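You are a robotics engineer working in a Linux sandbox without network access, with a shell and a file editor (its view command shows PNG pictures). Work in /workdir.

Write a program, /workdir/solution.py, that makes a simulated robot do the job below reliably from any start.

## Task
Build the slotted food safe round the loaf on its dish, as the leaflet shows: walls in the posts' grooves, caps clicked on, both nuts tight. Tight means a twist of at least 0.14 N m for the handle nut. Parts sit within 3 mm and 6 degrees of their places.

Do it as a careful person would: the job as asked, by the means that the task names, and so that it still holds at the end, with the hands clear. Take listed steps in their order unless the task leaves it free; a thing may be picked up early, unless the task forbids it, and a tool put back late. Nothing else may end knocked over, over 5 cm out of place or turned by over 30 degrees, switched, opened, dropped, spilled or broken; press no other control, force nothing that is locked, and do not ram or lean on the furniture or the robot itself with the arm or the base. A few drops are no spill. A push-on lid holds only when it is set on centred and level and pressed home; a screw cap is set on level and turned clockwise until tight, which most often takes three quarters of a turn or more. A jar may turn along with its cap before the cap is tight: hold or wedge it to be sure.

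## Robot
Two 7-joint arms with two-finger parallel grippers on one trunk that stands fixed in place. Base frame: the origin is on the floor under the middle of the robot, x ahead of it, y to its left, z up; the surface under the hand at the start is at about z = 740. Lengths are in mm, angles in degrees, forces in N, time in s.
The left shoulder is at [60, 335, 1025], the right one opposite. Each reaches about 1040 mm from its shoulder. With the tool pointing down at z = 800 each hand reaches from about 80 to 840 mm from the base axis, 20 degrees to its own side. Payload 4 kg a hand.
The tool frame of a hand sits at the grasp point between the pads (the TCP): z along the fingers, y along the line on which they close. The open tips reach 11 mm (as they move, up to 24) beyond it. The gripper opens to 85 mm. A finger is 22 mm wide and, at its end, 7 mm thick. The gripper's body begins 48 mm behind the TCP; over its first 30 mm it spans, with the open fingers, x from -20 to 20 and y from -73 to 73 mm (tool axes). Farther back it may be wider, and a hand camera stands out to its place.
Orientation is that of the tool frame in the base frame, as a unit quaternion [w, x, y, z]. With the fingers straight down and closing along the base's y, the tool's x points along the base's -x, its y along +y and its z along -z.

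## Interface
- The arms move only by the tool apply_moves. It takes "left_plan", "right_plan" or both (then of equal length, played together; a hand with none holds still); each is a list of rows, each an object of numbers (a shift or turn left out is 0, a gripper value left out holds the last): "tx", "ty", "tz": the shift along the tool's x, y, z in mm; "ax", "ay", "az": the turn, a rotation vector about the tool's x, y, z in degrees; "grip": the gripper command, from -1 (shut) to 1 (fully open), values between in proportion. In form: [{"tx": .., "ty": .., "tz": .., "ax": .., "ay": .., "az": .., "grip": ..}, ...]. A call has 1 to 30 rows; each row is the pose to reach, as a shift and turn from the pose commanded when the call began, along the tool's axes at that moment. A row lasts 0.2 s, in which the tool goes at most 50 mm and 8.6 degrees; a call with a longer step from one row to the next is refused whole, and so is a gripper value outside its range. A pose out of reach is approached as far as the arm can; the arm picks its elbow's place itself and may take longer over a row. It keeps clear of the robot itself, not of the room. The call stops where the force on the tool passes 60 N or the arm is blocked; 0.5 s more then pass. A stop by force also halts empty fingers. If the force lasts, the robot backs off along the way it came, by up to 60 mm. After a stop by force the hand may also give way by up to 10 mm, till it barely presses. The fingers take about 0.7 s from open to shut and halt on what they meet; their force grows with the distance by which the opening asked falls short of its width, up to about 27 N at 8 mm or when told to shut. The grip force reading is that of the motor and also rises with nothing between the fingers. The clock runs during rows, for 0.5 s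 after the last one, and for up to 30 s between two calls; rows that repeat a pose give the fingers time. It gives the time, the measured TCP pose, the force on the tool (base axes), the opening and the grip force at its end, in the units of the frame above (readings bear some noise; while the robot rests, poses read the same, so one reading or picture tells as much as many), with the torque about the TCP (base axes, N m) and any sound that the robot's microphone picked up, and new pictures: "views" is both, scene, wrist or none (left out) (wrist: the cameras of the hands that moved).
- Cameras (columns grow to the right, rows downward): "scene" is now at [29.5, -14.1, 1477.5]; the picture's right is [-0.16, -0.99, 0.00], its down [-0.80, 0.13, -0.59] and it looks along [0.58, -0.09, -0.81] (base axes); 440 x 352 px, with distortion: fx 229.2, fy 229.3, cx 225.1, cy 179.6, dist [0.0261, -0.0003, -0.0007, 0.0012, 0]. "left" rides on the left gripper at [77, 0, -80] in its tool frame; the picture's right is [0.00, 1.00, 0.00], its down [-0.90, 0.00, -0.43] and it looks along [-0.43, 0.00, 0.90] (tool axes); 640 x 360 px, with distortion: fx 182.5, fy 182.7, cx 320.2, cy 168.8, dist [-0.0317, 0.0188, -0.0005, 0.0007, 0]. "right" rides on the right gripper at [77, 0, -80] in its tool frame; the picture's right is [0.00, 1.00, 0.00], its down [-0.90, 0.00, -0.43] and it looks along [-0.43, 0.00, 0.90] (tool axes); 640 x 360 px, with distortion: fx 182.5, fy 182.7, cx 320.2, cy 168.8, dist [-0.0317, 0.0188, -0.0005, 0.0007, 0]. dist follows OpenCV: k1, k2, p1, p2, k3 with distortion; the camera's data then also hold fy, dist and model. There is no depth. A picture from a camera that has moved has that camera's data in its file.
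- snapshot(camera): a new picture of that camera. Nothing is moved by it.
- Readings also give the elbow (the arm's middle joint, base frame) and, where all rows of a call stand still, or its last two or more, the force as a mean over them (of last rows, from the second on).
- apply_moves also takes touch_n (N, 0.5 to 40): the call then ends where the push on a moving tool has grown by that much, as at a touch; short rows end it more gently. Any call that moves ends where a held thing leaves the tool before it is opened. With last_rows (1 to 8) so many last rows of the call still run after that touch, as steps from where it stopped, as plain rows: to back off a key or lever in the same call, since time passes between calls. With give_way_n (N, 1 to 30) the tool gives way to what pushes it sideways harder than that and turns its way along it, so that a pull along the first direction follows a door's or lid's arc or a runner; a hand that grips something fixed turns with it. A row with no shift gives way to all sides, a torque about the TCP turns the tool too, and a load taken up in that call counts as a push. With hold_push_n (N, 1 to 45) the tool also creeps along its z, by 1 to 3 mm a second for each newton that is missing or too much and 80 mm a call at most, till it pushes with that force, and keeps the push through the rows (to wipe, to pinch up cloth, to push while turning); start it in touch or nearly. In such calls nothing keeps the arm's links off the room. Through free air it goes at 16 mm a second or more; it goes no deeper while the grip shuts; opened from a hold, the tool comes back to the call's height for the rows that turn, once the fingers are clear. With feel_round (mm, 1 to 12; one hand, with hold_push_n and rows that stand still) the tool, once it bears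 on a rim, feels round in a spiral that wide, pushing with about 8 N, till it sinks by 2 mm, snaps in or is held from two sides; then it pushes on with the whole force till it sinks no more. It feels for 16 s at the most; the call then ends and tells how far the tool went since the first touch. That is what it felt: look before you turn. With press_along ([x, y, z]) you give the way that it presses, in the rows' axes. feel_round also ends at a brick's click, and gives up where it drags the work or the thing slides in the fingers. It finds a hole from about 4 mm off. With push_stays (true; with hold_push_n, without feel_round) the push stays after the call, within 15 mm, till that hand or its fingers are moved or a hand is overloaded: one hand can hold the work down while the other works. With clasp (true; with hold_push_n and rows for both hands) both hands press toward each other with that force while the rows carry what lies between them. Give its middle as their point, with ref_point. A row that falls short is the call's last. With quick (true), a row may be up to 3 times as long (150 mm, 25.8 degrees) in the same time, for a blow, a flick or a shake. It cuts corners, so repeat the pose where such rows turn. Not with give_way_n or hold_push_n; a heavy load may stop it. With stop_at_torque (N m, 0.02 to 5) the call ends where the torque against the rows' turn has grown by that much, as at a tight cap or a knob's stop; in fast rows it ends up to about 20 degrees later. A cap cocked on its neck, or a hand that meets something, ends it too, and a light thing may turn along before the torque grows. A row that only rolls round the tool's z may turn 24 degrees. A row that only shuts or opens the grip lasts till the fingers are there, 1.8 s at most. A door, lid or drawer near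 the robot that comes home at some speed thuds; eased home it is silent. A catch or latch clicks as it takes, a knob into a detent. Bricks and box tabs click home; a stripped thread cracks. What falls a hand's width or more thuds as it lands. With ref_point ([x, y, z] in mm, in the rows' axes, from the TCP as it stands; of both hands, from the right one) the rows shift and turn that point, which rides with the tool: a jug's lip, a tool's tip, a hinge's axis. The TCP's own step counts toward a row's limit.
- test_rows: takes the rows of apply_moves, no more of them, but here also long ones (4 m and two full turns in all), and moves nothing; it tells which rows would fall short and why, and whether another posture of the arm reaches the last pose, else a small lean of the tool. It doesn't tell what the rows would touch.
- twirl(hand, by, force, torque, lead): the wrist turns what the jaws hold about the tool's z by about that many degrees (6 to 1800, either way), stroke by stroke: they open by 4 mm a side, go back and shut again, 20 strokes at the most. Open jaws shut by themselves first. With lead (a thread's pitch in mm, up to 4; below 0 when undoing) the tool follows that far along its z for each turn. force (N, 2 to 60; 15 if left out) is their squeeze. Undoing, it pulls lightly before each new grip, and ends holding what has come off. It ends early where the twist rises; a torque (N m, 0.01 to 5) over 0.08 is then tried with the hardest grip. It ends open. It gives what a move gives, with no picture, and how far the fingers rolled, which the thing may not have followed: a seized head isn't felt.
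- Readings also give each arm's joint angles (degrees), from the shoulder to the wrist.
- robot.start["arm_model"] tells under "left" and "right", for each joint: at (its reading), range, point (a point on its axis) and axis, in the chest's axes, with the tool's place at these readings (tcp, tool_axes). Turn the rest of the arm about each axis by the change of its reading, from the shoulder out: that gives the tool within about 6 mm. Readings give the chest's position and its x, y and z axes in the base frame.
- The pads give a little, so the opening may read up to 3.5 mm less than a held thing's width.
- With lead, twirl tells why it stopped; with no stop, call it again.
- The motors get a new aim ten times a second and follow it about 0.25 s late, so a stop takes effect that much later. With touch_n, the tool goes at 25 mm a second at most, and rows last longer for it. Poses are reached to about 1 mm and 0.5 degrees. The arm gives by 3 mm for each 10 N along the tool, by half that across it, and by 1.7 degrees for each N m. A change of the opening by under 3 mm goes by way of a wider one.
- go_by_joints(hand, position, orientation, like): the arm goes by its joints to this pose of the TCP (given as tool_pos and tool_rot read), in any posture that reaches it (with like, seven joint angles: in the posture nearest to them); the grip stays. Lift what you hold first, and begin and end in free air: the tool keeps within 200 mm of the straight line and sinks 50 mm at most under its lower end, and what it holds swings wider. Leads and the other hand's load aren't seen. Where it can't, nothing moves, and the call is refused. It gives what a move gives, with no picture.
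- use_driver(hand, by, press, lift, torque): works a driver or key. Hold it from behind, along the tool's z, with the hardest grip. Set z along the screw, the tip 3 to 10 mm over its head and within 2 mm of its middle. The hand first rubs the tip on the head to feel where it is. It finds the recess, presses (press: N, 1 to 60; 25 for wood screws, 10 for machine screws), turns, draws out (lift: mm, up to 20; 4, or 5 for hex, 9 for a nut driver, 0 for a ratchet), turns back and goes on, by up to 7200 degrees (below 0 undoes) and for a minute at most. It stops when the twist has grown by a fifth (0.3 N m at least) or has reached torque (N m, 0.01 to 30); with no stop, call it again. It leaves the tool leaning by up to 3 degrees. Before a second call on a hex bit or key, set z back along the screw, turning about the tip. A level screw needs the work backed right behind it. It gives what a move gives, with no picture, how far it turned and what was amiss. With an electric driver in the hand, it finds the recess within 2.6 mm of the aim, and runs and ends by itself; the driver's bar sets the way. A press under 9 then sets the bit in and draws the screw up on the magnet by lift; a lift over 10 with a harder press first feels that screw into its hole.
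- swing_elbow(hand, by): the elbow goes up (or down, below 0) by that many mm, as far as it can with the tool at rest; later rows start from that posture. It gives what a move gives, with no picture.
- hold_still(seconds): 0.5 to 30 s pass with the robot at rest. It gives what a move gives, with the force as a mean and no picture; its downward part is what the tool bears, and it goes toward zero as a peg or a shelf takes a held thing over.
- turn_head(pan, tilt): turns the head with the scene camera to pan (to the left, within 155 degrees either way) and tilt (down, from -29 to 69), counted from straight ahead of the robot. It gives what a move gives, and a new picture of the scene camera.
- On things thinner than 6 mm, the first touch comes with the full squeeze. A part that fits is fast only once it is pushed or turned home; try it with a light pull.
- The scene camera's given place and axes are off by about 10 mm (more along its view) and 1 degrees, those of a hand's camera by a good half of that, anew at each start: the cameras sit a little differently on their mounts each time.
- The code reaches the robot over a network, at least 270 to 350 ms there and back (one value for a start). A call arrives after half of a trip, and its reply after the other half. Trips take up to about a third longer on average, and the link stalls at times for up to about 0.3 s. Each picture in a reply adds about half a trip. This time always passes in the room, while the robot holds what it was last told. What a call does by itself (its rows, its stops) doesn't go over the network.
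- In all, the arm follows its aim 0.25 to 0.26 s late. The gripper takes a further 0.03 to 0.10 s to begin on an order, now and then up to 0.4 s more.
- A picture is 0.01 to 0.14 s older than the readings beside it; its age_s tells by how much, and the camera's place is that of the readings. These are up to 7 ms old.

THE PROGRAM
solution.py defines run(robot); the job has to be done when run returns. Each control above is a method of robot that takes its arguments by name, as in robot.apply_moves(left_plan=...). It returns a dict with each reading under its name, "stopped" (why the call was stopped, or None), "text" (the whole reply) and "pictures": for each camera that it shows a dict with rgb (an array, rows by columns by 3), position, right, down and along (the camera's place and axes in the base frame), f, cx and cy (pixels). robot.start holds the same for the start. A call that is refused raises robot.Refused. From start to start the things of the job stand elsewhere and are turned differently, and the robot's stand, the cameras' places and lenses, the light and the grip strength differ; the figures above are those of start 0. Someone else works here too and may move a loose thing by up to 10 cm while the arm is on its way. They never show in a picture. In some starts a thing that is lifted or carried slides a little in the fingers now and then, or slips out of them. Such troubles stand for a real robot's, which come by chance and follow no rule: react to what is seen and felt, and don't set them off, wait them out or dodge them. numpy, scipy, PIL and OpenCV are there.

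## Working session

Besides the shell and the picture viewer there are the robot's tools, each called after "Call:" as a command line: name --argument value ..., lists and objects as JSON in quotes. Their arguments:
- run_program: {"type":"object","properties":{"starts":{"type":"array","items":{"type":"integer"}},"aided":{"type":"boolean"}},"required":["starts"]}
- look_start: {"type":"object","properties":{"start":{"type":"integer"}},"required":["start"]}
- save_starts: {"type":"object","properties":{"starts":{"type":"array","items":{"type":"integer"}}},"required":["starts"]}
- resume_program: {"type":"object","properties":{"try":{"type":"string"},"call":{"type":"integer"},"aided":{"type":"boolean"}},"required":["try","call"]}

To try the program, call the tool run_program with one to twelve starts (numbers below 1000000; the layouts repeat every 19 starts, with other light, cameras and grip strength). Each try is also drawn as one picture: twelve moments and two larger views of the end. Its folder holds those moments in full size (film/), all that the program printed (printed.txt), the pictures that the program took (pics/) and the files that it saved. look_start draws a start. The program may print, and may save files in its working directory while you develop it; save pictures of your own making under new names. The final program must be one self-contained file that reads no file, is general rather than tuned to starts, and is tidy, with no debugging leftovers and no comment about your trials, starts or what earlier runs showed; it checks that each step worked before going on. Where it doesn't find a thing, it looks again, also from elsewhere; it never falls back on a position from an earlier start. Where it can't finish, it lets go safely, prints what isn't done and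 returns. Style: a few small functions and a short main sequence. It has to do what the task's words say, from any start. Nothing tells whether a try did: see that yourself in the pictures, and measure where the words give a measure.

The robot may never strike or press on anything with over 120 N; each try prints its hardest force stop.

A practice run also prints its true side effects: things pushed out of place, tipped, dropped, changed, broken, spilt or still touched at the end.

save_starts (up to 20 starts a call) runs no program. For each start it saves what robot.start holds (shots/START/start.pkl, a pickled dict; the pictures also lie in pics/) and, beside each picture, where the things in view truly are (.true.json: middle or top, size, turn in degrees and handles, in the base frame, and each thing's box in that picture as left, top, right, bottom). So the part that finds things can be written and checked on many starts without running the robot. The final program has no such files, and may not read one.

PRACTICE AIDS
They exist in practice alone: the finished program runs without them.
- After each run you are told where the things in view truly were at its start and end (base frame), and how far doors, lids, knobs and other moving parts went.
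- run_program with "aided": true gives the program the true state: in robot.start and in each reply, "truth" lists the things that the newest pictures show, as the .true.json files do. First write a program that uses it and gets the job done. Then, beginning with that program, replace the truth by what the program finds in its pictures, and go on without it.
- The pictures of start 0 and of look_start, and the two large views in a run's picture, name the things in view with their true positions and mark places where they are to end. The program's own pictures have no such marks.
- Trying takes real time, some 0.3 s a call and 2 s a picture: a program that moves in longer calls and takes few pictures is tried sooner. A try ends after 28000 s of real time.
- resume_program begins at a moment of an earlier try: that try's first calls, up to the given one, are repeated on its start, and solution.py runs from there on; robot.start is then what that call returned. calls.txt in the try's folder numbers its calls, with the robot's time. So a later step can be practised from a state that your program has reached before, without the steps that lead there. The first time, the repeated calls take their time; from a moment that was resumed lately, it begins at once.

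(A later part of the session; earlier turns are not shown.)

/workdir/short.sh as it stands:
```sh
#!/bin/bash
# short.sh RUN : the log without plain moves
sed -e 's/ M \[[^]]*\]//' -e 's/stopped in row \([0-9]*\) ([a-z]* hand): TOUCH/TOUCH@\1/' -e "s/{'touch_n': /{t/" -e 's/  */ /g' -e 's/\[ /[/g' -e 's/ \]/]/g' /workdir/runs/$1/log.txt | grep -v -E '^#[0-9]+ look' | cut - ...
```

```bash
cd /workdir && ./short.sh 014_start14 220 | head -330
```

```text
#1 t4 go_by l [330. 600.5 1029.9] F [0.2 0.2 -0.5] op 84.90 0.10 
#2 t7 go_by r [329.8 -599.9 1030.4] F [-0.8 0. 0.] op 85.20 0.00 
#3 t10 apply r 13 [390.2 -445.9 1048.4] F [0.5 -0.7 -0.5] op 85.20 0.10 
#5 t14 apply r 11 [396. -202.2 1052.] F [0.6 -0.6 -1.2] op 85.20 0.10 
#7 t18 apply r 10 [519.1 -119.1 938.] F [0. 0.5 -0.8] op 85.20 0.10 
#9 t22 apply r 15 [501.5 -161.2 930.1] F [0.3 -0.3 0.5] op 85.20 0.10 
#11 t27 apply r 17 [546.7 -205.5 1050.7] F [0.1 -0.3 0.3] op 85.20 0.00 
#13 t31 apply r 11 [547.7 -455.6 1050.8] F [-0.9 -1.4 -1.2] op 85.20 0.10 
#15 t35 apply r 14 [330.7 -599.8 1028.2] F [-0.6 0.1 0.1] op 85.20 0.00 
#16 t38 apply l 13 [392.2 292. 1048.9] F [-0.5 0.7 0.1] op 84.90 0.10 
#18 t42 apply l 10 [397.4 54.1 1051.2] F [-0.1 -0.2 0.9] op 84.90 0.10 
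#20 t45 apply l 10 [516.8 -35.1 940.] F [0.1 -0.2 -0.6] op 84.90 0.10 
#22 t50 apply l 15 [501.7 9.2 928.8] F [-0.1 0.4 -0.6] op 84.90 0.10 
#24 t55 apply l 17 [547.4 53.7 1049.6] F [-0.7 -1.3 0.] op 84.90 0.10 
#26 t58 apply l 11 [545.7 304.7 1049.8] F [-0.1 0.3 -0.5] op 84.90 0.10 
== CK 27 survey wall 77 cpu 17
MOVE dish left 1.25 [345.93 -269.67 750. 0. 0. 93.88] -> [0. 0. 12. 0. 0. 180.] grip 0.20
#28 t81 apply l 23 [386.9 -264.5 821.2] F [0.5 -1. -0.2] op 16.40 0.00 
 fit dish share 0.97 shift [1.12 -0. -0.07] turn [0. 0. 0.3] at [347.04 -269.68 749.93] yaw 94.17
#30 t84 apply l 10 {t6} [384.1 -264.7 782.6] F [-0.3 0.3 0.4] op 16.40 0.20 
#31 t86 apply l 1 [384.4 -264.6 782.6] F [0.8 -0.7 1.] op 4.00 37.90 
#32 t87 apply l 3 [385.2 -263.9 822.7] F [-0.7 0.6 -1.6] op 4.00 38.30 
#33 t91 apply l 15 [561.7 -66.5 813.4] F [0. 0.6 -1.3] op 4.00 38.30 
 fit dish share 0.96 shift [-0.15 -0.1 -0.14] turn [0.16 0.02 0.02] at [521.96 -69.24 780.96] yaw 89.93
 fit base share 0.93 shift [0.42 -0.04 0.] turn [0. 0. 0.07] at [521.99 -70.03 750.] yaw -89.92
#35 t93 apply l 3 [561.5 -68. 803.2] F [-0.8 0. -1.3] op 4.00 38.20 
#36 t96 apply l 7 {t6} [562.3 -67.3 794.7] F [0.2 -0.5 0.8] op 4.00 39.00 TOUCH@7
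HEIGHT -0.09 off [0.73 0.1]
#37 t98 apply l 4 [561.8 -66.3 839.8] F [-0.2 0.1 1.] op 16.80 0.00 
 fit base share 0.90 shift [-0.07 -0.22 0.] turn [0. 0. 0.06] at [521.91 -70.25 750.] yaw -89.86
 fit dish share 0.97 shift [0.27 0.27 -0.17] turn [-0.01 0. 0.02] at [522.18 -69.98 761.83] yaw 90.16
#39 t100 go_by l [561.6 -66.2 840.3] F [0.8 -0.4 0.2] op 16.80 0.10 
== CK 39 dish wall 123 cpu 17
MOVE loaf right 1.32 [358.9 -486.89 750.74 -0.74 -0.96 83.11] -> [-0. 0. 15. 0. 0. 0.] grip 0.40
#40 t105 apply l 25 [328.4 599.2 1030.2] F [0. -0.2 -0.2] op 16.80 0.10 
#41 t111 apply r 23 [354.4 -500. 1027.4] F [-0.2 0.8 -0.3] op 70.50 0.00 
#42 t114 apply r 9 [360.2 -493.1 831.7] F [0.5 -0.3 -0.6] op 70.50 0.10 
 fit loaf share 0.66 shift [0.87 1.14 -0.21] turn [-1.55 1.35 -0.63] at [359.77 -485.75 750.53] yaw 82.50
#44 t117 apply r 10 {t6} [359.9 -487. 788.1] F [0.6 -0.6 0.1] op 70.50 0.00 
#45 t119 apply r 1 [359.9 -487.1 788.2] F [-0.1 -1.2 0.2] op 51.90 23.80 
#46 t120 apply r 3 [359.2 -488.2 828.8] F [0.5 0.7 -1.6] op 51.90 23.80 
#47 t126 apply r 24 [500.9 -121.8 930.9] F [0.8 0.5 -0.6] op 51.90 24.20 
#48 t129 apply r 8 [523.6 -66.5 830.1] F [-0.4 0.1 -0.6] op 51.90 23.80 
 fit loaf share 0.33 shift [0.12 -1.22 -0.06] turn [0.31 -0.17 -0.02] at [523.16 -68.88 793.02] yaw -89.66
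 fit base share 0.77 shift [-0.06 0.04 0.] turn [0. 0. -0.06] at [521.85 -70.21 750.] yaw -89.92
#50 t131 apply r 3 [522.1 -67.6 822.2] F [-0.9 -0.9 -1.1] op 51.90 23.80 
#51 t134 apply r 11 {t6} [520.2 -68.7 803.9] F [0.7 -0.3 0.] op 51.90 23.80 TOUCH@11
HEIGHT 1.36 off [-1.9 -1.33]
#52 t136 apply r 4 [521.3 -68.4 850.2] F [-0.4 -0.5 0.7] op 70.10 0.00 
 fit base share 0.79 shift [-0.01 1.16 0.] turn [0. 0. -0.13] at [521.84 -69.05 750.] yaw -90.05
 fit loaf share 0.58 shift [-0.98 -0.16 -0.09] turn [-0.35 0.03 0.47] at [520.86 -69.21 764.91] yaw -89.58
#54 t137 go_by r [521.3 -68.5 850.5] F [-0.1 0.4 0.3] op 70.10 0.00 
== CK 54 loaf wall 175 cpu 18
MOVE post right 0.04 [336.67 30.09 750. -0. -0. -90.88] -> [75. 75. 12. 0. 0. 180.] grip 0.00
#55 t141 apply r 11 [338.2 29. 873.] F [-0.9 -0.1 0.5] op 33.30 0.10 
 fit post share 0.91 shift [0.02 0.05 -0.01] turn [0. 0. 1.28] at [336.7 30.15 749.99] yaw -89.59
#57 t144 apply r 10 {t6} [336.1 30.8 829.9] F [-0.7 -0.8 -0.4] op 33.30 0.10 
#58 t146 apply r 1 [336.5 30.9 830.1] F [0.1 -0.1 -0.8] op 20.10 41.40 
#59 t148 apply r 3 [336.6 30.7 869.9] F [0. 0.7 -0.2] op 20.10 42.10 
#60 t153 apply r 24 [572.5 -131.3 975.6] F [-0.3 0.4 -0.8] op 20.10 41.70 
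#61 t155 apply r 5 [596.2 -144.4 956.3] F [0.4 -0.3 0.3] op 20.10 41.70 
 fit post share 0.87 shift [-0.11 0.78 -0.25] turn [0.25 0.1 -0.02] at [596.02 -141.92 875.83] yaw 89.90
 fit base share 0.87 shift [-0.66 0.19 0.] turn [0. 0. -0.14] at [521.18 -68.86 750.] yaw -90.19
#63 t157 apply r 3 [597.4 -146.7 943.4] F [0. -0.9 0.3] op 20.10 42.10 
#64 t159 apply r 28 {t6} [595.8 -146.4 940.6] F [-0.4 0.2 -0.2] op 20.10 41.50 TOUCH@5
HEIGHT 98.21 off [-0.35 -0.18]
#65 t169 apply r 3 {'hold_push_n': 10, 'feel_round': 3, 'press_along': [-0.007078003074870189, -0.004233197995032595, 0.9999659903752762]} [597. -145.6 860.4] F [0.5 0.6 -0.7] op 20.10 42.40 the right tool went since the
 TEXT right joints allow a turn about the tool's z of: [100.0, -320.0] | the right tool went since the first touch: [1.1, 1.0, -80.5]
FELT [0.85 0.62 18.01]
#66 t173 apply r 12 {t6} [597.1 -145.4 842.] F [-0.1 -0.6 0.6] op 20.10 41.60 TOUCH@12
#67 t175 apply r 4 [596.1 -146. 887.1] F [1.1 -0.6 -0.1] op 32.80 0.10 
 fit base share 0.90 shift [0.18 -0.35 0.] turn [0. 0. -0.] at [521.36 -69.21 750.] yaw -90.19
 fit post share 0.75 shift [0.22 0.02 -0.48] turn [-0. 0.15 0.04] at [596.33 -144.44 761.52] yaw 89.85
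#69 t176 go_by r [596.1 -145.9 887.] F [-0.1 0. 0.1] op 32.80 0.10 
== CK 69 post wall 242 cpu 18
MOVE post left 0.04 [336.71 -27.79 750. 0. 0. 179.43] -> [-75. -75. 12. 0. 0. -0.] grip 0.00
#70 t183 apply r 25 [341.8 -580.8 1031.1] F [-0.2 0.2 -0.3] op 32.80 0.00 
#71 t184 apply r 3 [330.5 -599.5 1028.9] F [-0.2 0.8 0.] op 32.80 0.00 
#72 t190 apply l 23 [334.8 -28.3 874.1] F [-0.2 0.4 0.6] op 32.70 0.10 
 fit post share 0.86 shift [0.62 -0.36 -0.02] turn [0. 0. 0.76] at [337.33 -28.15 749.98] yaw -179.81
#74 t194 apply l 11 {t6} [338.5 -27.5 828.1] F [0. -0.5 -0.4] op 32.70 0.00 
#75 t195 apply l 1 [338. -27.7 828.4] F [-2. -0.4 -0.3] op 19.90 41.80 
#76 t196 apply l 3 [337.7 -28.2 868.8] F [0.1 0.2 -0.4] op 19.90 41.80 
#77 t201 apply l 18 [446. 6.5 953.1] F [-0.2 -0.3 -0.6] op 19.90 42.50 
 fit post share 0.90 shift [0.16 0.04 0.18] turn [-0.03 -0.3 0.01] at [446.86 6.65 875.31] yaw -90.05
 fit base share 0.85 shift [0.85 0.13 0.] turn [0. 0. 0.38] at [522.21 -69.07 750.] yaw -89.81
#79 t203 apply l 3 [446.5 4.8 940.9] F [0.1 0.2 -0.7] op 19.90 42.10 
#80 t210 apply l 27 {t6} [446.4 6.3 840.1] F [-0.1 0.8 1.4] op 19.90 41.50 TOUCH@27
HEIGHT -0.05 off [-0.15 0.84]
#81 t212 apply l 4 [445.5 5.7 885.3] F [0.5 -0.1 0.8] op 32.90 0.20 
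 fit base share 0.82 shift [-0.43 0.96 0.] turn [0. 0. -0.44] at [521.77 -68.11 750.] yaw -90.25
 fit post share 0.81 shift [-0.07 -0.41 0.26] turn [0.08 -0.12 -0.09] at [447.03 6.81 762.26] yaw -90.33
#83 t213 go_by l [445.7 5.7 885.2] F [-0.1 -0.8 0.] op 32.90 0.10 
== CK 83 post wall 294 cpu 19
MOVE post left 0.05 [336.83 -86.06 750. 0. 0. 90.7] -> [75. -75. 12. 0. 0. 90.] grip 0.00
#84 t218 apply l 17 [335.7 -86.1 873.8] F [-0.2 -0.8 0.4] op 32.90 0.00 
 fit post share 0.77 shift [0.37 0.13 -0.02] turn [0. 0. -0.48] at [337.2 -85.94 749.98] yaw 90.22
#86 t221 apply l 10 {t6} [336.8 -86.3 829.1] F [-0.1 0.3 -0.1] op 32.90 0.10 
#87 t223 apply l 1 [336.5 -86.6 829.6] F [1. 0.7 0.1] op 19.80 42.00 
#88 t224 apply l 3 [336.2 -86.7 868.8] F [0. -0.4 -0.3] op 19.80 42.50 
#89 t229 apply l 18 [446.5 -142.5 955.5] F [0.8 0.6 -0.6] op 19.80 42.00 
 fit post share 0.72 shift [0.21 0.05 -0.16] turn [0.04 0.25 0.03] at [447.32 -142.45 875.38] yaw -0.08
 fit base share 0.98 shift [-1.13 -1.73 0.] turn [0. 0. 0.12] at [520.64 -69.84 750.] yaw -90.13
#91 t231 apply l 3 [444.6 -144.7 943.4] F [0.3 0. -0.9] op 19.80 41.90 
#92 t233 apply l 28 {t6} [444.4 -145.1 940.6] F [-0.4 1. 1.] op 19.80 42.00 TOUCH@5
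HEIGHT 98.76 off [0.11 -0.27]
#93 t244 apply l 3 {'hold_push_n': 10, 'feel_round': 3, 'press_along': [0.005999796006935764, -2.9998980034678824e-05, 0.9999820006119793]} [444.2 -142. 860.9] F [0.1 0.6 0.2] op 19.80 42.20 the left tool went since the 
 TEXT left joints allow a turn about the tool's z of: [80.0, -330.0] | the left tool went since the first touch: [-0.1, 3.1, -79.8]
FELT [-0.09 2.83 19.06]
#94 t248 apply l 12 {t6} [444.3 -142.8 841.6] F [0.5 0.5 -0.2] op 19.80 42.10 TOUCH@12
#95 t250 apply l 4 [443.7 -142.7 886.2] F [-0.2 0.3 0.2] op 32.70 0.10 
 fit base share 0.96 shift [-0.29 0.5 0.] turn [0. 0. -0.36] at [520.35 -69.34 750.] yaw -90.49
 fit post share 0.91 shift [0.01 0.47 -0.05] turn [-0.16 0.06 -0.04] at [444.72 -143.22 761.95] yaw -0.53
#97 t252 go_by l [443.9 -142.5 886.] F [0.5 -0.1 -0.5] op 32.70 0.10 
== CK 97 post wall 357 cpu 19
MOVE post left 0.22 [336.75 -143.49 750. 0. 0. 0.67] -> [-75. 75. 12. -0. -0. -90.] grip 0.20
#98 t254 apply l 7 [338.4 -143.9 874.5] F [0.1 -0.3 -0.3] op 32.70 0.10 
 fit post share 0.92 shift [-0.05 -0.57 -0.01] turn [0. 0. -0.94] at [336.69 -144.07 749.99] yaw -0.27
#100 t258 apply l 11 {t6} [337.6 -144. 828.8] F [0. 0.4 0.6] op 32.70 0.00 
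#101 t259 apply l 1 [337.6 -144.1 828.9] F [1.1 -0.3 -0.3] op 20.00 41.80 
#102 t260 apply l 3 [336.9 -144. 868.4] F [-0.4 -0.4 -0.1] op 20.00 41.70 
#103 t266 apply l 25 [573.4 -7.4 973.9] F [0.5 -0.8 -0.8] op 20.00 42.00 
#104 t268 apply l 5 [595.3 4.5 954.2] F [0.8 0.8 -0.6] op 20.00 41.80 
 fit post share 0.67 shift [-0.69 0.34 -0.28] turn [0.14 0.19 0.04] at [595.5 4.28 875.23] yaw 179.81
 fit base share 0.93 shift [-0.25 0.98 0.] turn [0. 0. 0.19] at [520.1 -68.36 750.] yaw -90.30
#106 t270 apply l 3 [594.6 6. 943.1] F [0.2 0.2 0.4] op 20.00 41.60 
#107 t272 apply l 28 {t6} [594.6 6.8 939.9] F [0. -0.2 0.6] op 20.00 41.70 TOUCH@6
HEIGHT 98.76 off [-0.14 0.82]
#108 t282 apply l 3 {'hold_push_n': 10, 'feel_round': 3, 'press_along': [-0.1753431015116371, -0.007793738003574798, 0.9844765382680339]} [596.2 6.1 859.5] F [0.2 -0.5 -0.9] op 20.00 42.20 the left tool went since the fi
 TEXT left joints allow a turn about the tool's z of: [240.0, -180.0] | the left tool went since the first touch: [1.5, -0.7, -80.2]
FELT [1.46 0.12 18.36]
#109 t286 apply l 12 {t6} [596.7 5.8 840.9] F [-0.2 0.4 -0.2] op 20.00 41.70 TOUCH@12
#110 t288 apply l 4 [596.7 5. 886.2] F [-0.5 -0.4 -0.1] op 32.70 0.10 
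 fit base share 0.74 shift [0.61 0.56 0.] turn [0. 0. -0.03] at [520.71 -67.8 750.] yaw -90.32
 fit post share 0.59 shift [0.27 -0.6 -1.75] turn [0.04 0.15 -0.2] at [596.4 6.18 760.25] yaw 179.48
#112 t289 go_by l [596.6 5.1 885.7] F [0.2 -0.8 -0.4] op 32.70 0.10 
== CK 112 post wall 420 cpu 20
MOVE wall left 0.03 [450.97 269.9 750. 2.22 2.24 90.13] -> [-0. -75. 12. 0. 0. 180.] grip 0.00
#113 t294 apply l 19 [453.9 268.9 879.6] F [-0.1 -1. 0.4] op 16.10 0.00 
 fit wall share 1.00 shift [0.84 0.22 -0.04] turn [-0.01 0.03 -0.12] at [451.81 270.12 749.96] yaw 90.02
#115 t298 apply l 11 {t6} [456.7 270.5 834.7] F [-0.1 0.2 -0.2] op 16.10 0.00 
#116 t299 apply l 1 [456.5 270.5 834.9] F [-1.2 0.6 0.9] op 2.70 36.80 
#117 t301 apply l 3 [455.2 270.1 874.6] F [0.1 -0.2 -0.8] op 2.70 36.70 
#118 t305 apply l 15 [445.4 -68.7 945.6] F [-0.1 -1.2 -0.8] op 2.70 37.10 
 fit wall share 0.95 shift [-0.73 0.51 -0.01] turn [0.15 0.4 0.08] at [444.57 -68.21 860.36] yaw 89.59
 fit base share 0.99 shift [0.59 -0.96 0.] turn [0. 0. -0.21] at [521.3 -68.76 750.] yaw -90.53
#120 t307 apply l 3 [446.1 -68.1 937.4] F [-1.4 0.1 0.] op 2.70 36.70 
#121 t313 apply l 25 {t6} [447.1 -67.1 847.] F [-0.5 0.1 0.5] op 2.70 36.50 TOUCH@25
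HEIGHT -0.12 off [0.73 0.95]
#122 t315 apply l 4 [446.7 -66.9 892.7] F [0.4 0.6 0.] op 15.90 0.20 
 fit base share 0.90 shift [-0.26 0.33 0.] turn [0. 0. -0.03] at [521.04 -68.43 750.] yaw -90.56
 fit wall share 0.99 shift [0.83 -0.01 -0.17] turn [0.01 0.68 0.02] at [446.87 -67.7 761.83] yaw 89.46
#124 t317 go_by l [446.3 -67. 892.1] F [-0.1 1.2 -0.2] op 15.90 0.10 
== CK 124 wall wall 468 cpu 20
MOVE wall left 0.34 [406.44 270.2 750. 1.98 1.99 90.14] -> [75. 0. 12. 0. 0. 90.] grip 0.20
#125 t321 apply l 13 [409. 267.9 878.6] F [-0.7 1. -0.4] op 15.90 0.10 
 fit wall share 0.99 shift [0.92 0.18 -0.04] turn [-0.01 0.17 -0.12] at [407.36 270.38 749.96] yaw 90.04
#127 t324 apply l 10 {t6} [411.8 269.6 835.6] F [0.1 0.4 0.7] op 15.90 0.00 
#128 t326 apply l 1 [411.3 268.7 835.8] F [-1.5 0.7 -0.2] op 3.00 36.40 
#129 t327 apply l 3 [412.3 268.7 876.6] F [-0.4 0.7 0.] op 3.00 36.20 
#130 t332 apply l 19 [518.4 -142.7 944.2] F [0. -0.4 -0.1] op 3.00 36.30 
 fit wall share 0.88 shift [-0.76 -0.32 -0.19] turn [-0.16 -0.23 0.01] at [518.65 -143.13 858.73] yaw -0.45
 fit base share 0.98 shift [-0.69 -0.96 0.] turn [0. 0. 0.05] at [520.35 -69.39 750.] yaw -90.51
#132 t334 apply l 3 [519. -145.4 938.1] F [-0.5 0. 0.1] op 3.00 36.70 
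#133 t340 apply l 25 {t6} [519.2 -145.3 847.9] F [-0.5 2.3 5.5] op 3.00 37.00 
HEIGHT -0.10 off [0.05 -0.9]
#134 t342 apply l 4 [518.3 -146.5 888.8] F [0.4 1. 0.1] op 15.70 0.00 
 fit base share 0.98 shift [0.22 0.15 0.] turn [0. 0. 0.04] at [520.57 -69.24 750.] yaw -90.47
 fit wall share 0.98 shift [-0.02 -0.63 -0.69] turn [0.08 0. -0.2] at [519.94 -144.87 761.31] yaw -0.67
#136 t344 go_by l [518.4 -146. 888.9] F [-0.4 -0.3 -1.3] op 15.70 0.00 
== CK 136 wall wall 519 cpu 21
MOVE wall right 0.20 [361.45 270.31 750. 1.96 1.97 90.05] -> [-75. 0. 12. 0. 0. 90.] grip 0.20
#137 t350 apply l 26 [330.2 599.8 1030.6] F [0. 0.4 -0.4] op 15.70 0.10 
#138 t357 apply r 29 [365.2 266.3 879.4] F [0.8 -0.4 0.3] op 16.20 0.10 
 fit wall share 1.00 shift [-1.04 -0.15 0.05] turn [-0.01 0.89 -0.24] at [360.41 270.16 750.05] yaw 89.82
#140 t361 apply r 11 {t6} [366.2 270.3 833.4] F [-0.1 -1. 0.2] op 16.20 0.00 
#141 t362 apply r 1 [366.1 270.3 833.4] F [-0.5 -0.3 -0.1] op 2.70 36.80 
#142 t364 apply r 3 [365.1 269.7 873.3] F [0.4 -0.5 -0.7] op 2.70 36.90 
#143 t368 apply r 19 [523.8 6.2 944.7] F [-0.6 1. 0.1] op 2.70 37.10 
 fit wall share 0.92 shift [0.52 -0.09 0.05] turn [-0.03 -0.09 -0.07] at [523.06 6.08 861.53] yaw -0.35
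 fit base share 0.81 shift [-0.76 0.01 0.] turn [0. 0. -0.01] at [519.81 -69.24 750.] yaw -90.48
#145 t371 apply r 3 [520.7 5.2 934.3] F [0.1 0.3 -0.6] op 2.70 36.20 
#146 t376 apply r 24 {t6} [520.4 5.8 845.4] F [-0.1 -0.6 3.6] op 2.70 36.60 
HEIGHT -0.01 off [-0.43 0.35]
#147 t379 apply r 4 [520.2 4.7 888.3] F [-0.5 0.3 -1.] op 16.30 0.00 
 fit base share 0.95 shift [0.2 0.93 0.] turn [0. 0. 0.11] at [520.01 -68.31 750.] yaw -90.37
 fit wall share 0.93 shift [0.01 0.35 -0.18] turn [0.39 0.01 -0.69] at [520.5 7.04 761.82] yaw -1.06
#149 t380 go_by r [520.3 4.6 887.9] F [0.7 0.6 0.5] op 16.30 0.00 
== CK 149 wall wall 583 cpu 21
MOVE wall right 0.20 [316.83 269.66 750. 1.76 1.77 90.15] -> [0. 75. 12. 0. 0. 180.] grip 0.20
#150 t385 apply r 18 [321.9 268.7 878.4] F [-0.3 -0.2 -0.1] op 16.30 0.00 
 fit wall share 1.00 shift [-1.21 1. 0.05] turn [-0.02 1.22 -0.31] at [315.62 270.66 750.05] yaw 89.85
#152 t388 apply r 10 {t6} [320.3 268. 832.9] F [0. -0.4 0.1] op 16.30 0.00 
#153 t390 apply r 1 [320.5 267.9 833.] F [0.8 0.9 -0.4] op 2.80 36.50 
#154 t392 apply r 3 [319.2 268. 873.4] F [-0.4 1. -0.6] op 2.80 37.30 
#155 t396 apply r 17 [595.4 -70.1 945.8] F [-0.5 0.6 0.3] op 2.80 36.60 
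 fit wall share 1.00 shift [0.16 -0.55 -0.02] turn [-0.19 -0.11 0.03] at [595.15 -68.33 862.32] yaw 89.71
 fit base share 0.86 shift [-0.8 0.34 0.] turn [0. 0. -0.03] at [519.22 -67.97 750.] yaw -90.40
#157 t398 apply r 3 [593.9 -72.2 933.7] F [-0.1 0.3 -0.5] op 2.80 36.30 
#158 t404 apply r 24 {t6} [594.8 -71.4 845.1] F [1.3 0.2 0.7] op 2.80 36.70 TOUCH@24
HEIGHT -0.07 off [0.34 -0.5]
#159 t406 apply r 4 [595.7 -72.8 890.6] F [-0.3 -1. -0.2] op 15.80 0.10 
 fit base share 0.92 shift [1.51 -0.16 0.] turn [0. 0. 0.21] at [520.73 -68.12 750.] yaw -90.19
 fit wall share 0.89 shift [-0.74 0.01 0.86] turn [-0.02 -0.31 -0.64] at [594.99 -68.36 762.86] yaw 89.17
#161 t408 go_by r [595.7 -72.6 890.3] F [0.2 -0.8 0.1] op 15.80 0.00 
== CK 161 wall wall 630 cpu 22
MOVE roof right 0.19 [536.05 -305.23 750. 0.59 -0.16 92.88] -> [0. 0. 97. 0. 0. -0.] grip 0.00
#162 t414 apply r 24 [541.7 -287.7 911.6] F [-0.4 -0.1 0.2] op 26.80 0.00 
#163 t416 apply r 6 [536.3 -305.4 825.] F [-0.7 -0.2 0.1] op 26.80 0.00 
 fit roof share 1.00 shift [0.7 0.7 0.03] turn [-0.41 -0.09 0.] at [536.75 -304.52 750.03] yaw 92.88
#165 t419 apply r 10 {t6} [536. -304.7 779.8] F [-0.4 0.5 -0.3] op 26.80 0.00 
#166 t421 apply r 1 [535.9 -304.5 779.8] F [-0.4 0.7 0.9] op 13.80 41.80 
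#167 t422 apply r 3 [535.6 -304.4 820.3] F [0.1 -0.5 -1.2] op 13.80 41.60 
#168 t428 apply r 24 [522.6 -90.6 923.6] F [-0.1 0.3 -0.7] op 13.80 42.20 
#169 t430 apply r 5 [521.6 -68.3 904.6] F [0.5 -0.1 -1.] op 13.80 42.30 
 fit roof share 0.91 shift [0.11 -0.25 -0.06] turn [0.13 -0.09 -0.06] at [521.35 -67.57 875.14] yaw -90.36
 fit base share 0.00 shift [0. 0. 0.] turn [0. 0. -0.] at [520.73 -68.12 750.] yaw -90.19
#171 t432 apply r 3 [521.9 -68.7 894.5] F [-0.7 0.6 -0.9] op 13.80 41.40 
#172 t435 apply r 11 {t6} [521.5 -68.3 876.8] F [-0.2 0.3 -0.7] op 13.80 41.40 TOUCH@11
HEIGHT 0.04 off [0.64 0.41]
#173 t437 apply r 4 [521.8 -67.1 922.3] F [0.1 0.3 -0.3] op 27.30 0.00 
 fit roof share 1.00 shift [0.25 0.23 -0.] turn [0. 0. -0.26] at [520.98 -67.9 847.] yaw -90.45
 fit roof share 1.00 shift [0.05 0.1 0.32] turn [-0.14 0.04 -0.01] at [521.03 -67.8 847.32] yaw -90.46
#175 t439 go_by r [521.9 -67.1 922.] F [0.4 0.2 0.] op 27.30 0.00 
== CK 175 roof wall 679 cpu 22
MOVE cap right 1.49 [340.88 102.34 750. 0. 0. 0.] -> [75. 75. 101. 0. 0. 45.] grip 0.00
#176 t445 apply r 13 [341.9 102.9 821.8] F [0. 0.2 0.8] op 29.90 0.10 
 fit cap share 0.94 shift [-0.19 0.88 0.] turn [0. 0. 0.] at [340.69 103.22 750.] yaw 0.00
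#178 t449 apply r 10 {t6} [341.4 102.7 778.2] F [0.3 0.3 -0.6] op 29.90 0.10 
#179 t450 apply r 1 [341.3 102.7 778.] F [0. -0.1 0.] op 16.90 42.10 
#180 t452 apply r 3 [340.2 103.2 818.8] F [1.4 -0.2 0.2] op 16.90 41.70 
#181 t456 apply r 15 [594. -144.8 905.3] F [-0.2 -0.3 1.2] op 16.90 41.80 
 fit cap share 0.56 shift [0.26 0.11 -0.18] turn [0.03 0.1 0.] at [593.83 -143.96 877.12] yaw -45.27
 fit roof share 0.81 shift [-0.97 0.55 -0.] turn [0. 0. -0.05] at [520.01 -67.34 847.] yaw -90.49
#183 t458 apply r 3 [595.6 -142.8 891.4] F [0.4 0.9 0.] op 16.90 42.70 
#184 t460 apply r 9 {t6} [595.5 -143.4 880.5] F [-0.8 -0.1 1.1] op 16.90 41.80 TOUCH@9
HEIGHT 1.32 off [1.06 0.13]
#185 t462 apply r 7 {t12} [595.6 -143.6 879.3] F [-0.2 -0.3 0.1] op 16.90 41.20 TOUCH@5 heard=snap
PRESS 12 [1.16 -0.07 0.12]
#186 t465 apply r 7 {t20} [595.6 -143.6 879.3] F [0.5 -2.4 -0.3] op 16.90 41.90 TOUCH@7
PRESS 20 [1.16 -0.07 0.12]
#187 t467 apply r 7 {t30} [595.7 -143.4 879.2] F [-5.5 -4.3 21.2] op 16.90 41.60 
PRESS 30 [1.26 0.13 0.02]
#188 t469 apply r 7 {t40} [596.7 -143.5 875.3] F [-8.3 -6.1 35.3] op 16.90 42.20 
PRESS 40 [2.26 0.03 -3.88]
#189 t472 apply r 4 [595.4 -143. 896.9] F [-0.3 -0.4 -0.1] op 29.30 0.00 
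 fit roof share 0.90 shift [-0.68 0.11 -0.] turn [0. 0. 0.12] at [519.33 -67.23 847.] yaw -90.37
 fit cap share 1.00 shift [0.02 -0.17 -1.25] turn [0.01 0. 0.] at [593.86 -142.9 849.75] yaw -45.37
#191 t474 go_by r [595.4 -143.1 896.5] F [0.1 0.9 -0.2] op 29.30 0.00 
== CK 191 cap wall 775 cpu 25
MOVE cap right 1.48 [377.65 119.62 750. 0. 0. 0.] -> [-75. -75. 101. 0. 0. -30.] grip 0.00
#192 t481 apply r 22 [378.2 119.8 822.1] F [0.4 0.4 0.3] op 29.30 0.10 
 fit cap share 0.97 shift [-0.1 0.93 0.] turn [0. 0. 0.] at [377.55 120.56 750.] yaw 0.00
#194 t484 apply r 10 {t6} [377.1 120.5 777.7] F [-0.3 -0.9 -0.4] op 29.30 0.10 
#195 t486 apply r 1 [377.2 120.6 778.] F [-0.3 0. 0.5] op 16.70 41.40 
#196 t487 apply r 3 [378.6 120.4 817.8] F [0. -0.1 0.6] op 16.70 42.00 
#197 t492 apply r 22 [445.4 7.8 903.3] F [0.3 1. 0.7] op 16.70 41.80 
 fit cap share 0.81 shift [-0.34 -0. -0.08] turn [-0.01 0.37 0.] at [443.98 8.1 875.32] yaw -120.18
 fit roof share 1.00 shift [1.44 -0.67 0.] turn [0. 0. 0.17] at [520.78 -67.91 847.] yaw -90.20
#199 t495 apply r 3 [446.2 7.2 892.3] F [-0.5 -0.8 -1.] op 16.70 41.80 
#200 t497 apply r 9 {t6} [447.1 6.6 880.6] F [-0.5 -0.1 0.3] op 16.70 41.90 TOUCH@9
HEIGHT 1.53 off [0.2 -0.45]
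#201 t499 apply r 7 {t12} [446.9 6.7 879.3] F [0.6 -0.2 1.] op 16.70 41.60 TOUCH@5 heard=snap
PRESS 12 [-0. -0.35 0.23]
#202 t502 apply r 7 {t20} [446.9 6.7 879.2] F [0.5 -0.3 0.8] op 16.70 41.90 TOUCH@7
PRESS 20 [-0. -0.35 0.13]
#203 t504 apply r 7 {t30} [446.9 6.7 878.8] F [-3.9 -6.1 24.1] op 16.70 42.10 
PRESS 30 [-0. -0.35 -0.27]
#204 t506 apply r 7 {t40} [447.8 7.2 875.2] F [-7.6 -7. 40.3] op 16.70 41.90 
PRESS 40 [0.9 0.15 -3.87]
#205 t509 apply r 4 [446.7 7.4 895.8] F [0.7 -0.7 -0.4] op 30.30 0.00 
 fit roof share 1.00 shift [-0.07 0.16 0.] turn [0. 0. 0.01] at [520.71 -67.75 847.] yaw -90.19
 fit cap share 0.98 shift [-0.03 -0.28 0.45] turn [0.03 -0.01 -0.01] at [445.93 7.22 851.45] yaw -120.20
#207 t511 go_by r [446.8 7.4 895.5] F [0. -0.7 0.2] op 30.30 0.00 
== CK 207 cap wall 863 cpu 27
MOVE cap left 1.57 [704.6 208.38 740. 0. 0. 0.] -> [75. -75. 101. 0. 0. 105.] grip 0.00
#208 t516 apply r 21 [329.5 -601.5 1027.9] F [-0.8 0.2 -0.2] op 30.30 0.00 
#209 t522 apply l 22 [702.5 207.3 814.6] F [0.5 -0.2 0.] op 29.80 0.20 
 fit cap share 1.00 shift [0.82 -0.18 0.01] turn [0. 0. 0.] at [705.41 208.2 740.01] yaw 0.00
#211 t526 apply l 11 {t6} [707. 208.4 766.7] F [-0.1 0.1 0.8] op 29.80 0.00 
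#212 t527 apply l 1 [707. 208.4 767.1] F [0.6 -0.1 0.8] op 16.80 41.70 
#213 t529 apply l 3 [707.1 209.9 807.] F [0.4 0.3 0.1] op 16.80 41.90 
#214 t533 apply l 17 [448.3 -143.3 902.8] F [0.2 0.2 -0.5] op 16.80 41.70 
 fit cap share 0.79 shift [0.24 0.12 0.03] turn [0.04 -0.09 0.] at [447.19 -143.18 875.93] yaw 14.93
 fit roof share 1.00 shift [0.38 0.02 -0.] turn [0. 0. -0.01] at [521.09 -67.73 847.] yaw -90.21
#216 t536 apply l 3 [446.8 -142.2 891.8] F [-0.6 0.7 0.6] op 16.80 42.00 
#217 t538 apply l 9 {t6} [447.1 -143. 879.7] F [2.1 0.8 1.4] op 16.80 42.40 TOUCH@9
HEIGHT 1.68 off [0.09 -0.26]
#218 t540 apply l 7 {t12} [447.4 -143. 878.3] F [3.7 -0.2 0.] op 16.80 41.20 TOUCH@6 heard=snap
PRESS 12 [0.39 -0.26 0.28]
#219 t543 apply l 7 {t20} [446.8 -142.7 878.5] F [0.9 0.2 0.3] op 16.80 41.90 TOUCH@7
PRESS 20 [-0.21 0.04 0.48]
#220 t545 apply l 7 {t30} [446.7 -142.8 878.3] F [-4. 6.7 20.1] op 16.80 41.90 
PRESS 30 [-0.31 -0.06 0.28]
#221 t548 apply l 7 {t40} [447.2 -143.3 875.] F [-6.6 10.1 35.8] op 16.80 42.20 
PRESS 40 [0.19 -0.56 -3.02]
#222 t550 apply l 4 [447.2 -143.5 896.2] F [0.5 -0.3 -0.3] op 30.10 0.10 
 fit roof share 1.00 shift [-0.34 -0.12 -0.] turn [0. 0. -0.1] at [520.75 -67.84 847.] yaw -90.31
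 fit cap share 0.95 shift [0.13 -0.75 -0.89] turn [0.06 -0.01 0.] at [445.48 -143.19 850.11] yaw 14.70
#224 t552 go_by l [447.3 -143.4 896.] F [-0.1 -0.1 0.5] op 30.10 0.00 
== CK 224 cap wall 967 cpu 29
MOVE cap left 2.21 [616.43 387.26 740. 0. 0. 0.] -> [-75. 75. 101. 0. 0. 0.] grip 0.00
#225 t557 apply l 20 [616.8 389.2 813.1] F [1.3 -0.3 0.5] op 30.10 0.00 
 fit cap share 1.00 shift [0.31 0.17 0.02] turn [0. 0. 0.] at [616.75 387.42 740.02] yaw 0.00
#227 t561 apply l 11 {t6} [615.6 385.5 769.] F [0.2 1. -0.1] op 30.10 0.00 
#228 t562 apply l 1 [615.8 385.5 769.3] F [0.3 0.1 0.4] op 17.00 42.70 
#229 t564 apply l 3 [616.2 385.5 809.9] F [0.2 0.2 0.3] op 17.00 41.60 
#230 t568 apply l 18 [594.1 6.9 904.7] F [0.1 -0.6 -1.3] op 17.00 41.40 
 fit cap share 0.82 shift [0.18 0.12 0.02] turn [0.02 -0.15 0.] at [595.79 6.83 875.45] yaw -90.09
 fit roof share 0.83 shift [-1.31 -0.27 0.] turn [0. 0. 0.25] at [519.44 -68.12 847.] yaw -90.05
#232 t570 apply l 3 [593.5 6.7 893.6] F [0.9 0.6 0.] op 17.00 41.60 
#233 t573 apply l 9 {t6} [593.6 6.1 881.8] F [1.3 -0.1 2.2] op 17.00 41.80 TOUCH@9
HEIGHT 1.53 off [1.06 -0.47]
#234 t576 apply l 7 {t12} [593.6 6.3 880.6] F [1.3 -0.4 0.] op 17.00 42.30 TOUCH@7 heard=snap
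PRESS 12 [1.06 -0.27 0.33]
#235 t578 apply l 7 {t20} [593.6 6.2 880.6] F [-3.2 3.7 18.] op 17.00 41.60 
PRESS 20 [1.06 -0.37 0.33]
#236 t580 apply l 7 {t30} [594.6 6.3 875.1] F [-5.3 5.1 29.6] op 17.00 41.50 
PRESS 30 [2.06 -0.27 -5.17]
#237 t583 apply l 4 [592.2 5.3 898.4] F [0.6 0. -1.1] op 29.70 0.00 
 fit roof share 0.85 shift [-0.21 -0.09 0.] turn [0. 0. -0.01] at [519.23 -68.2 847.] yaw -90.07
 fit cap share 1.00 shift [0.11 -0.43 -1.37] turn [0.04 0.01 0.] at [594.43 6.28 849.63] yaw -90.07
#239 t585 go_by l [592.2 5.4 898.1] F [0.4 -0.6 0.] op 29.70 0.10 
== CK 239 cap wall 1042 cpu 30
MOVE handle left 0.04 [530.42 293.53 748.65 0.22 0.25 113.49] -> [0. 0. 101. 0. 0. 180.] grip 0.00
#240 t589 apply l 14 [530.5 293.8 851.2] F [-0.1 -0.2 -0.8] op 24.80 0.10 
 fit handle share 0.80 shift [0.57 -0.35 -0.] turn [0.23 0.07 -0.12] at [530.99 293.18 748.64] yaw 113.37
#242 t592 apply l 10 {t6} [531.7 292.4 807.8] F [0.1 -0.6 -0.2] op 24.80 0.10 
#243 t594 apply l 1 [531.9 292.4 808.1] F [0.2 0.2 0.] op 11.90 41.80 
#244 t595 apply l 3 [532.4 291.9 847.9] F [-1.2 -0.1 -1.1] op 11.60 41.80 
```

```bash
cd /workdir && ls runs runs/014_start14 runs/014_start14/film | head -80; cat dev/show.py dev/t14.py dev/hist.py dev/t12.py dev/t11.py lib.py
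```

```text
runs:
002_start1
003_start7
005_start18
006_start18
007_start0
007_start4
008_start1
008_start10
008_start11
008_start2
008_start3
008_start5
008_start6
008_start8
008_start9
009_start2
009_start32
009_start42
010_start12
010_start14
010_start15
010_start16
010_start17
010_start18
010_start7
010_start9
011_start10
012_start10
013_start10
014_start14

runs/014_start14:
calls.txt
ck.pkl
film
film.png
log.txt
pics
pics.pkl
printed.txt
solution.py

runs/014_start14/film:
00_0s.png
01_27s.png
02_55s.png
03_111s.png
04_141s.png
05_193s.png
06_258s.png
07_321s.png
08_404s.png
09_562s.png
10_693s.png
11_839s.png
exec(open('/workdir/lib.py').read()); exec(open('/workdir/dev/harness.py').read())
import sys
class Rb: start={}; n=0
def shots_of(run):
    out={}
    for n,side,pic,truth,blob in pickle.load(open(f'/workdir/runs/{run}/pics.pkl','rb')):
        cell=restore(Rb(),blob); arm=cell.arms[side=='left']; s=Shot(pic,arm.camera); s.cell,s.arm,s.truth=cell,arm,truth; out[n]=s
    return out
if __name__=='__main__':
    S=shots_of(sys.argv[1]); ims=[]
    for n in map(int,sys.argv[2:]):
        s=S[n]; items=[(s.arm.held.kind,s.tool@s.arm.in_hand)] if s.arm.held else []
        im=draw(s,items,2)[100:,340:940]; im=(255*(im/255.)**0.7).astype(np.uint8); cv2.putText(im,str(n),(5,25),0,0.8,(255,255,0),2); ims.append(im)
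    tile(ims,min(len(ims),3))
# close-up fits against the truth
exec(open('/workdir/dev/show.py').read().split("if __name__")[0])
NAMES={'wall':'slotted wall','post':'corner post','roof':'slotted roof','dish':'cake dish','loaf':'carrot cake loaf','handle':'bow handle','cap':'rod cap','nut':'handle nut','base':'food safe base'}
def true_of(s,kind,T):
    mid=carry(T,UP*{'base':55,'roof':11}.get(kind.name,kind.size[2]/2)); c=[t for t in s.truth if t['name']==NAMES[kind.name] and norm(mid-t['centre'])<20]
    return np.r_[mid-c[0]['centre'],wrap(yaw_of(T)-c[0]['yaw'],kind.period) if kind.period else 0,tilt_of(T),c[0]['tilt']].round(1) if c else None
def prep(run):
    S=shots_of(run)
    for n,s in S.items():
        if s.arm.held: s.arm.held.at=s.tool@s.arm.in_hand
        op=[l for l in open(f'runs/{run}/log.txt') if l.startswith(f'#{n-1} ')][0].split(' op ')[1].split()[0]
        for p in s.cell.parts:
            if p.kind.name=='rack': p.fitted=False
        s.things=[Part(p.kind,p.at) for p in s.cell.parts]+[Part(hand(round(float(op))),s.tool)]
    return S
if __name__=='__main__':
  S=prep(sys.argv[1])
  for n,s in S.items():
    c=s.cell; arm=s.arm; print(n,arm.side[0],end=' ')
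    if arm.held:
        p=arm.held; T,sh=_fit([s],p.kind,p.at,(2,0,0.7,0,2,0),frame=s.tool); print('HELD',p.kind.name,round(sh,2),vec(inv(s.tool)@T@inv(p.at)@s.tool)[[0,2,4]],true_of(s,p.kind,T),end='')
    else:
        p=min((p for p in c.parts if p.kind in KIT),key=lambda p:gap(p.at,s.tool)+(30 if p.kind is DISH and n>45 else 0)+(0 if abs(p.at[2,3]+p.kind.size[2]-s.tool[2,3]+60)<25 else 99))
        T,sh=_fit([s],p.kind,p.at,np.multiply(p.kind.loose,(1,1,0,1,1,1))); print('    ',p.kind.name,round(sh,2),(T-p.at)[:2,3],true_of(s,p.kind,T),end='')
    if gap(s.tool,c.base)<130:
        T,sh=_fit([s],BASE,c.base,(1.5,1.5,0,0,0,0.5),(3,2,1.5)); print('   BASE',round(sh,2),match(s,s.likeness('green'),BASE,T,2)[1],T[:2,3],round(yaw_of(T),2),end='')
    print()
exec(open('/workdir/dev/t14.py').read().split("if __name__=='__main__':\n  S=prep")[0])
S=shots_of(sys.argv[1]); last=None
for n,s in S.items():
    if n<28: continue
    c=s.cell.base[:2,3]; out={}
    for t in s.truth:
        if t['name']=='corner post' and abs(t['centre'][2]-804.5)<3 and norm(t['centre'][:2]-c)<120: out[tuple(np.sign(t['centre'][:2]-c).astype(int))]=f"{wrap(t['yaw'],90):3.0f}"
    b=[t for t in s.truth if t['name']=='food safe base']
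    h=''
    if s.arm.held:
        p=s.arm.held; h=f"{p.kind.name} assumed-true {true_of(s,p.kind,s.tool@s.arm.in_hand)}"
    print(n,s.arm.side[0],[out.get(k,'  .') for k in ((1,1),(1,-1),(-1,-1),(-1,1))],'base',(b[0]['centre'][:2],b[0]['yaw']) if b else '', 'est',c,round(yaw_of(s.cell.base),1),h)
exec(open('/workdir/lib.py').read())
import sys,time
class R: pass
def make(n):
    r=R(); r.start=pickle.load(open(f'/workdir/shots/{n}/start.pkl','rb')); cell=Cell(r)
    d=[Part(K[a],b) for a,b in pickle.load(open(f'/workdir/data/det{n}.pk','rb'))]
    cell.board=d.pop(); cell.base=d[0].at; d[0].fitted=True
    cell.parts=d+[Part(ROD, cell.base @ flat((x, y, 0)), True) for x, y in CORNERS]
    cell.parts += [Part(STANDS[part.kind.name], flat(part.at[:3, 3], yaw_of(part.at))) for part in cell.parts if part.kind.name in STANDS]
    for p in cell.parts:
        if p.kind in (CAP,NUT): p.at=flat((*p.at[:2,3],cell.ground(p.at[:3,3])))
    return cell
if __name__=='__main__':
  for n in map(int,sys.argv[1:]) if sys.argv[1:] else ALL[:-1]:
    cell=make(n); t=time.time(); print(n,end=': ')
    for kind in PLACES:
        print(kind.name,end=' ')
        while vacant(cell,kind):
            m=Planner(cell).next_move(kind,vacant(cell,kind))
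            print(f'{m.arm.side[0]}{m.cost:.1f}'+('*' if m.grip.cost else '') if m.arm else 'INF',end=' ')
            m.part.at=m.goal if m.arm else cell.base@vacant(cell,kind)[0]; m.part.fitted=True
    print(round(time.time()-t),flush=True)
exec(open('/workdir/dev/t8.py').read().split("if __name__")[0])
import time,sys
NAMES={'wall':'slotted wall','post':'corner post','roof':'slotted roof','dish':'cake dish','loaf':'carrot cake loaf','handle':'bow handle','cap':'rod cap'}
err={}; cal={}
for n in map(int,sys.argv[1:]) if sys.argv[1:] else ALL:
    c,S,cams=survey(n); t=time.time(); tr=truth(n)
    st=pickle.load(open(f'shots/{n}/start.pkl','rb'))
    B=rough_base([Shot(p,Camera()) for p in st['pictures'].values()]); B0=B
    for h in ('right','left'):
        T=gauge(S[h],B); cal[n,h]=(T,cams[h].mount,cams[h].cast)
    shots=S['right']+S['left']
    T=quarter_turned(shots,BASE,T)
    print(n,vec(T)[[0,1,5]],end=' ')
    ch=Chart(T[:2,3]+(-20,0),(320,600),2)
    known=[Part(BASE,T)]
    known+=detect(shots,LEAFLET,1,Chart(T[:2,3]+(200,0),(130,550),2),known)
    pl=detect(shots,PLANK,1,Chart(T[:2,3],(400,650),5),known); print(vec(inv(T)@pl[0].at)[[0,1,5]],end='')
    for kind,count in KIT.items():
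        f=detect(shots,kind,count,ch,known); known+=f
        for p in f:
            mid=carry(p.at,np.array([0,0,{'roof':11}.get(kind.name,kind.size[2]/2)]))
            c=[x for x in tr if x['name']==NAMES.get(kind.name)]
            x=min(c,key=lambda x:norm(mid-x['centre'])) if c else None
            if x and norm(mid-x['centre'])<40:
                e=np.r_[mid-x['centre'],wrap(yaw_of(p.at)-x['yaw'],kind.period) if kind.period else 0,tilt_of(p.at)-x['tilt'],p.info[:2]]
                err.setdefault(kind.name,[]).append(e)
                if np.abs(e[:5]).max()>3.5: print('\n   BAD',kind.name,e,p.info[2],end='')
            if kind.marks: d=np.sort(p.info[2]); err.setdefault('m'+kind.name,[]).append([d[-1]/(d[-2] if kind is POST else d[0])])
    print(' t',round(time.time()-t,1))
    pickle.dump([(p.kind.name,p.at) for p in known+pl],open(f'data/det{n}.pk','wb'))
if not sys.argv[1:]: pickle.dump(cal,open('data/cal.pk','wb'))
for k,e in err.items(): e=np.array(e); print(k,len(e),'mean',e.mean(0),'sd',e.std(0),'min',e.min(0))
import pickle,glob
exec(''.join(open(f).read() for f in sorted(glob.glob('/workdir/dev/[a-h]_*.py'))))
np.set_printoptions(precision=2, suppress=True, linewidth=160)
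def load(f,cam):
    pic,st,tr=pickle.load(open(f+'.pkl','rb')); s=Shot(pic,cam); h='right' if f.split('/')[-1][0]=='r' else 'left'
    s.opening=st[h+'_opening']
    return s
def vec(T): return np.r_[T[:3,3],turn_of(T)]
def draw(shot,items,scale=3,box=None,pad=25):
    im=cv2.resize(shot.rgb.astype(np.uint8)[...,::-1],None,fx=scale,fy=scale,interpolation=cv2.INTER_CUBIC); U=[]
    for kind,T in items:
        for c in list(kind.pieces)+list(kind.holes):
            for u in outline(shot,c,T)[1]:
                U.append(u); cv2.circle(im,tuple(np.round((u+.5)*scale-.5).astype(int)),1,(255,0,255),-1)
    if box=='auto' and U:
        U=np.array(U); lo=np.maximum(U.min(0)-pad,0).astype(int)*scale; hi=(U.max(0)+pad).astype(int)*scale
        im=im[lo[1]:hi[1],lo[0]:hi[0]]
    return np.ascontiguousarray(im[::-1,::-1])
def tile(ims,cols,fn='/workdir/v/a.png',size=None):
    if size: ims=[cv2.resize(i,None,fx=min(size[0]/i.shape[1],size[1]/i.shape[0]),fy=min(size[0]/i.shape[1],size[1]/i.shape[0]),interpolation=cv2.INTER_AREA) for i in ims]
    h=max(i.shape[0] for i in ims); w=max(i.shape[1] for i in ims)
    ims=[cv2.copyMakeBorder(i,0,h-i.shape[0],0,w-i.shape[1],0) for i in ims]
    while len(ims)%cols: ims.append(np.zeros_like(ims[0]))
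    cv2.imwrite(fn,np.vstack([np.hstack(ims[i:i+cols]) for i in range(0,len(ims),cols)]))
def survey(n):
    c,pics=pickle.load(open(f'/workdir/data/{n}.pkl','rb'))
    cams={'left':Camera(),'right':Camera()}
    return c,{s:[Shot(p,cams[s]) for h,p,st in pics if h==s] for s in cams},cams
def bgr(s): return np.ascontiguousarray(s.rgb.astype(np.uint8)[::-1,::-1,::-1])
def calibrated(n):
    c,S,cams=survey(n); cal=pickle.load(open('/workdir/data/cal.pk','rb'))
    for h in cams: T,cams[h].mount,cams[h].cast=cal[n,h]
    return T,S['right']+S['left']
import os
ALL=sorted(int(f[:-4]) for f in os.listdir('/workdir/data') if f[:-4].isdigit())
K={k.name:k for k in [BASE,LEAFLET,PLANK,*KIT]}
def dets(n,name): return [(K[a],b) for a,b in pickle.load(open(f'/workdir/data/det{n}.pk','rb')) if a==name]
def crop(s,p,r,size):
    u=s.project(np.array([p],float))[0]; k=size/(2*r*182/norm(s.place[:3,3]-p))
    M=np.array([[-k,0,size/2+k*u[0]],[0,-k,size/2+k*u[1]]]); return cv2.warpAffine(np.ascontiguousarray(s.rgb.astype(np.uint8)[...,::-1]),M,(size,size),flags=cv2.INTER_CUBIC)
```

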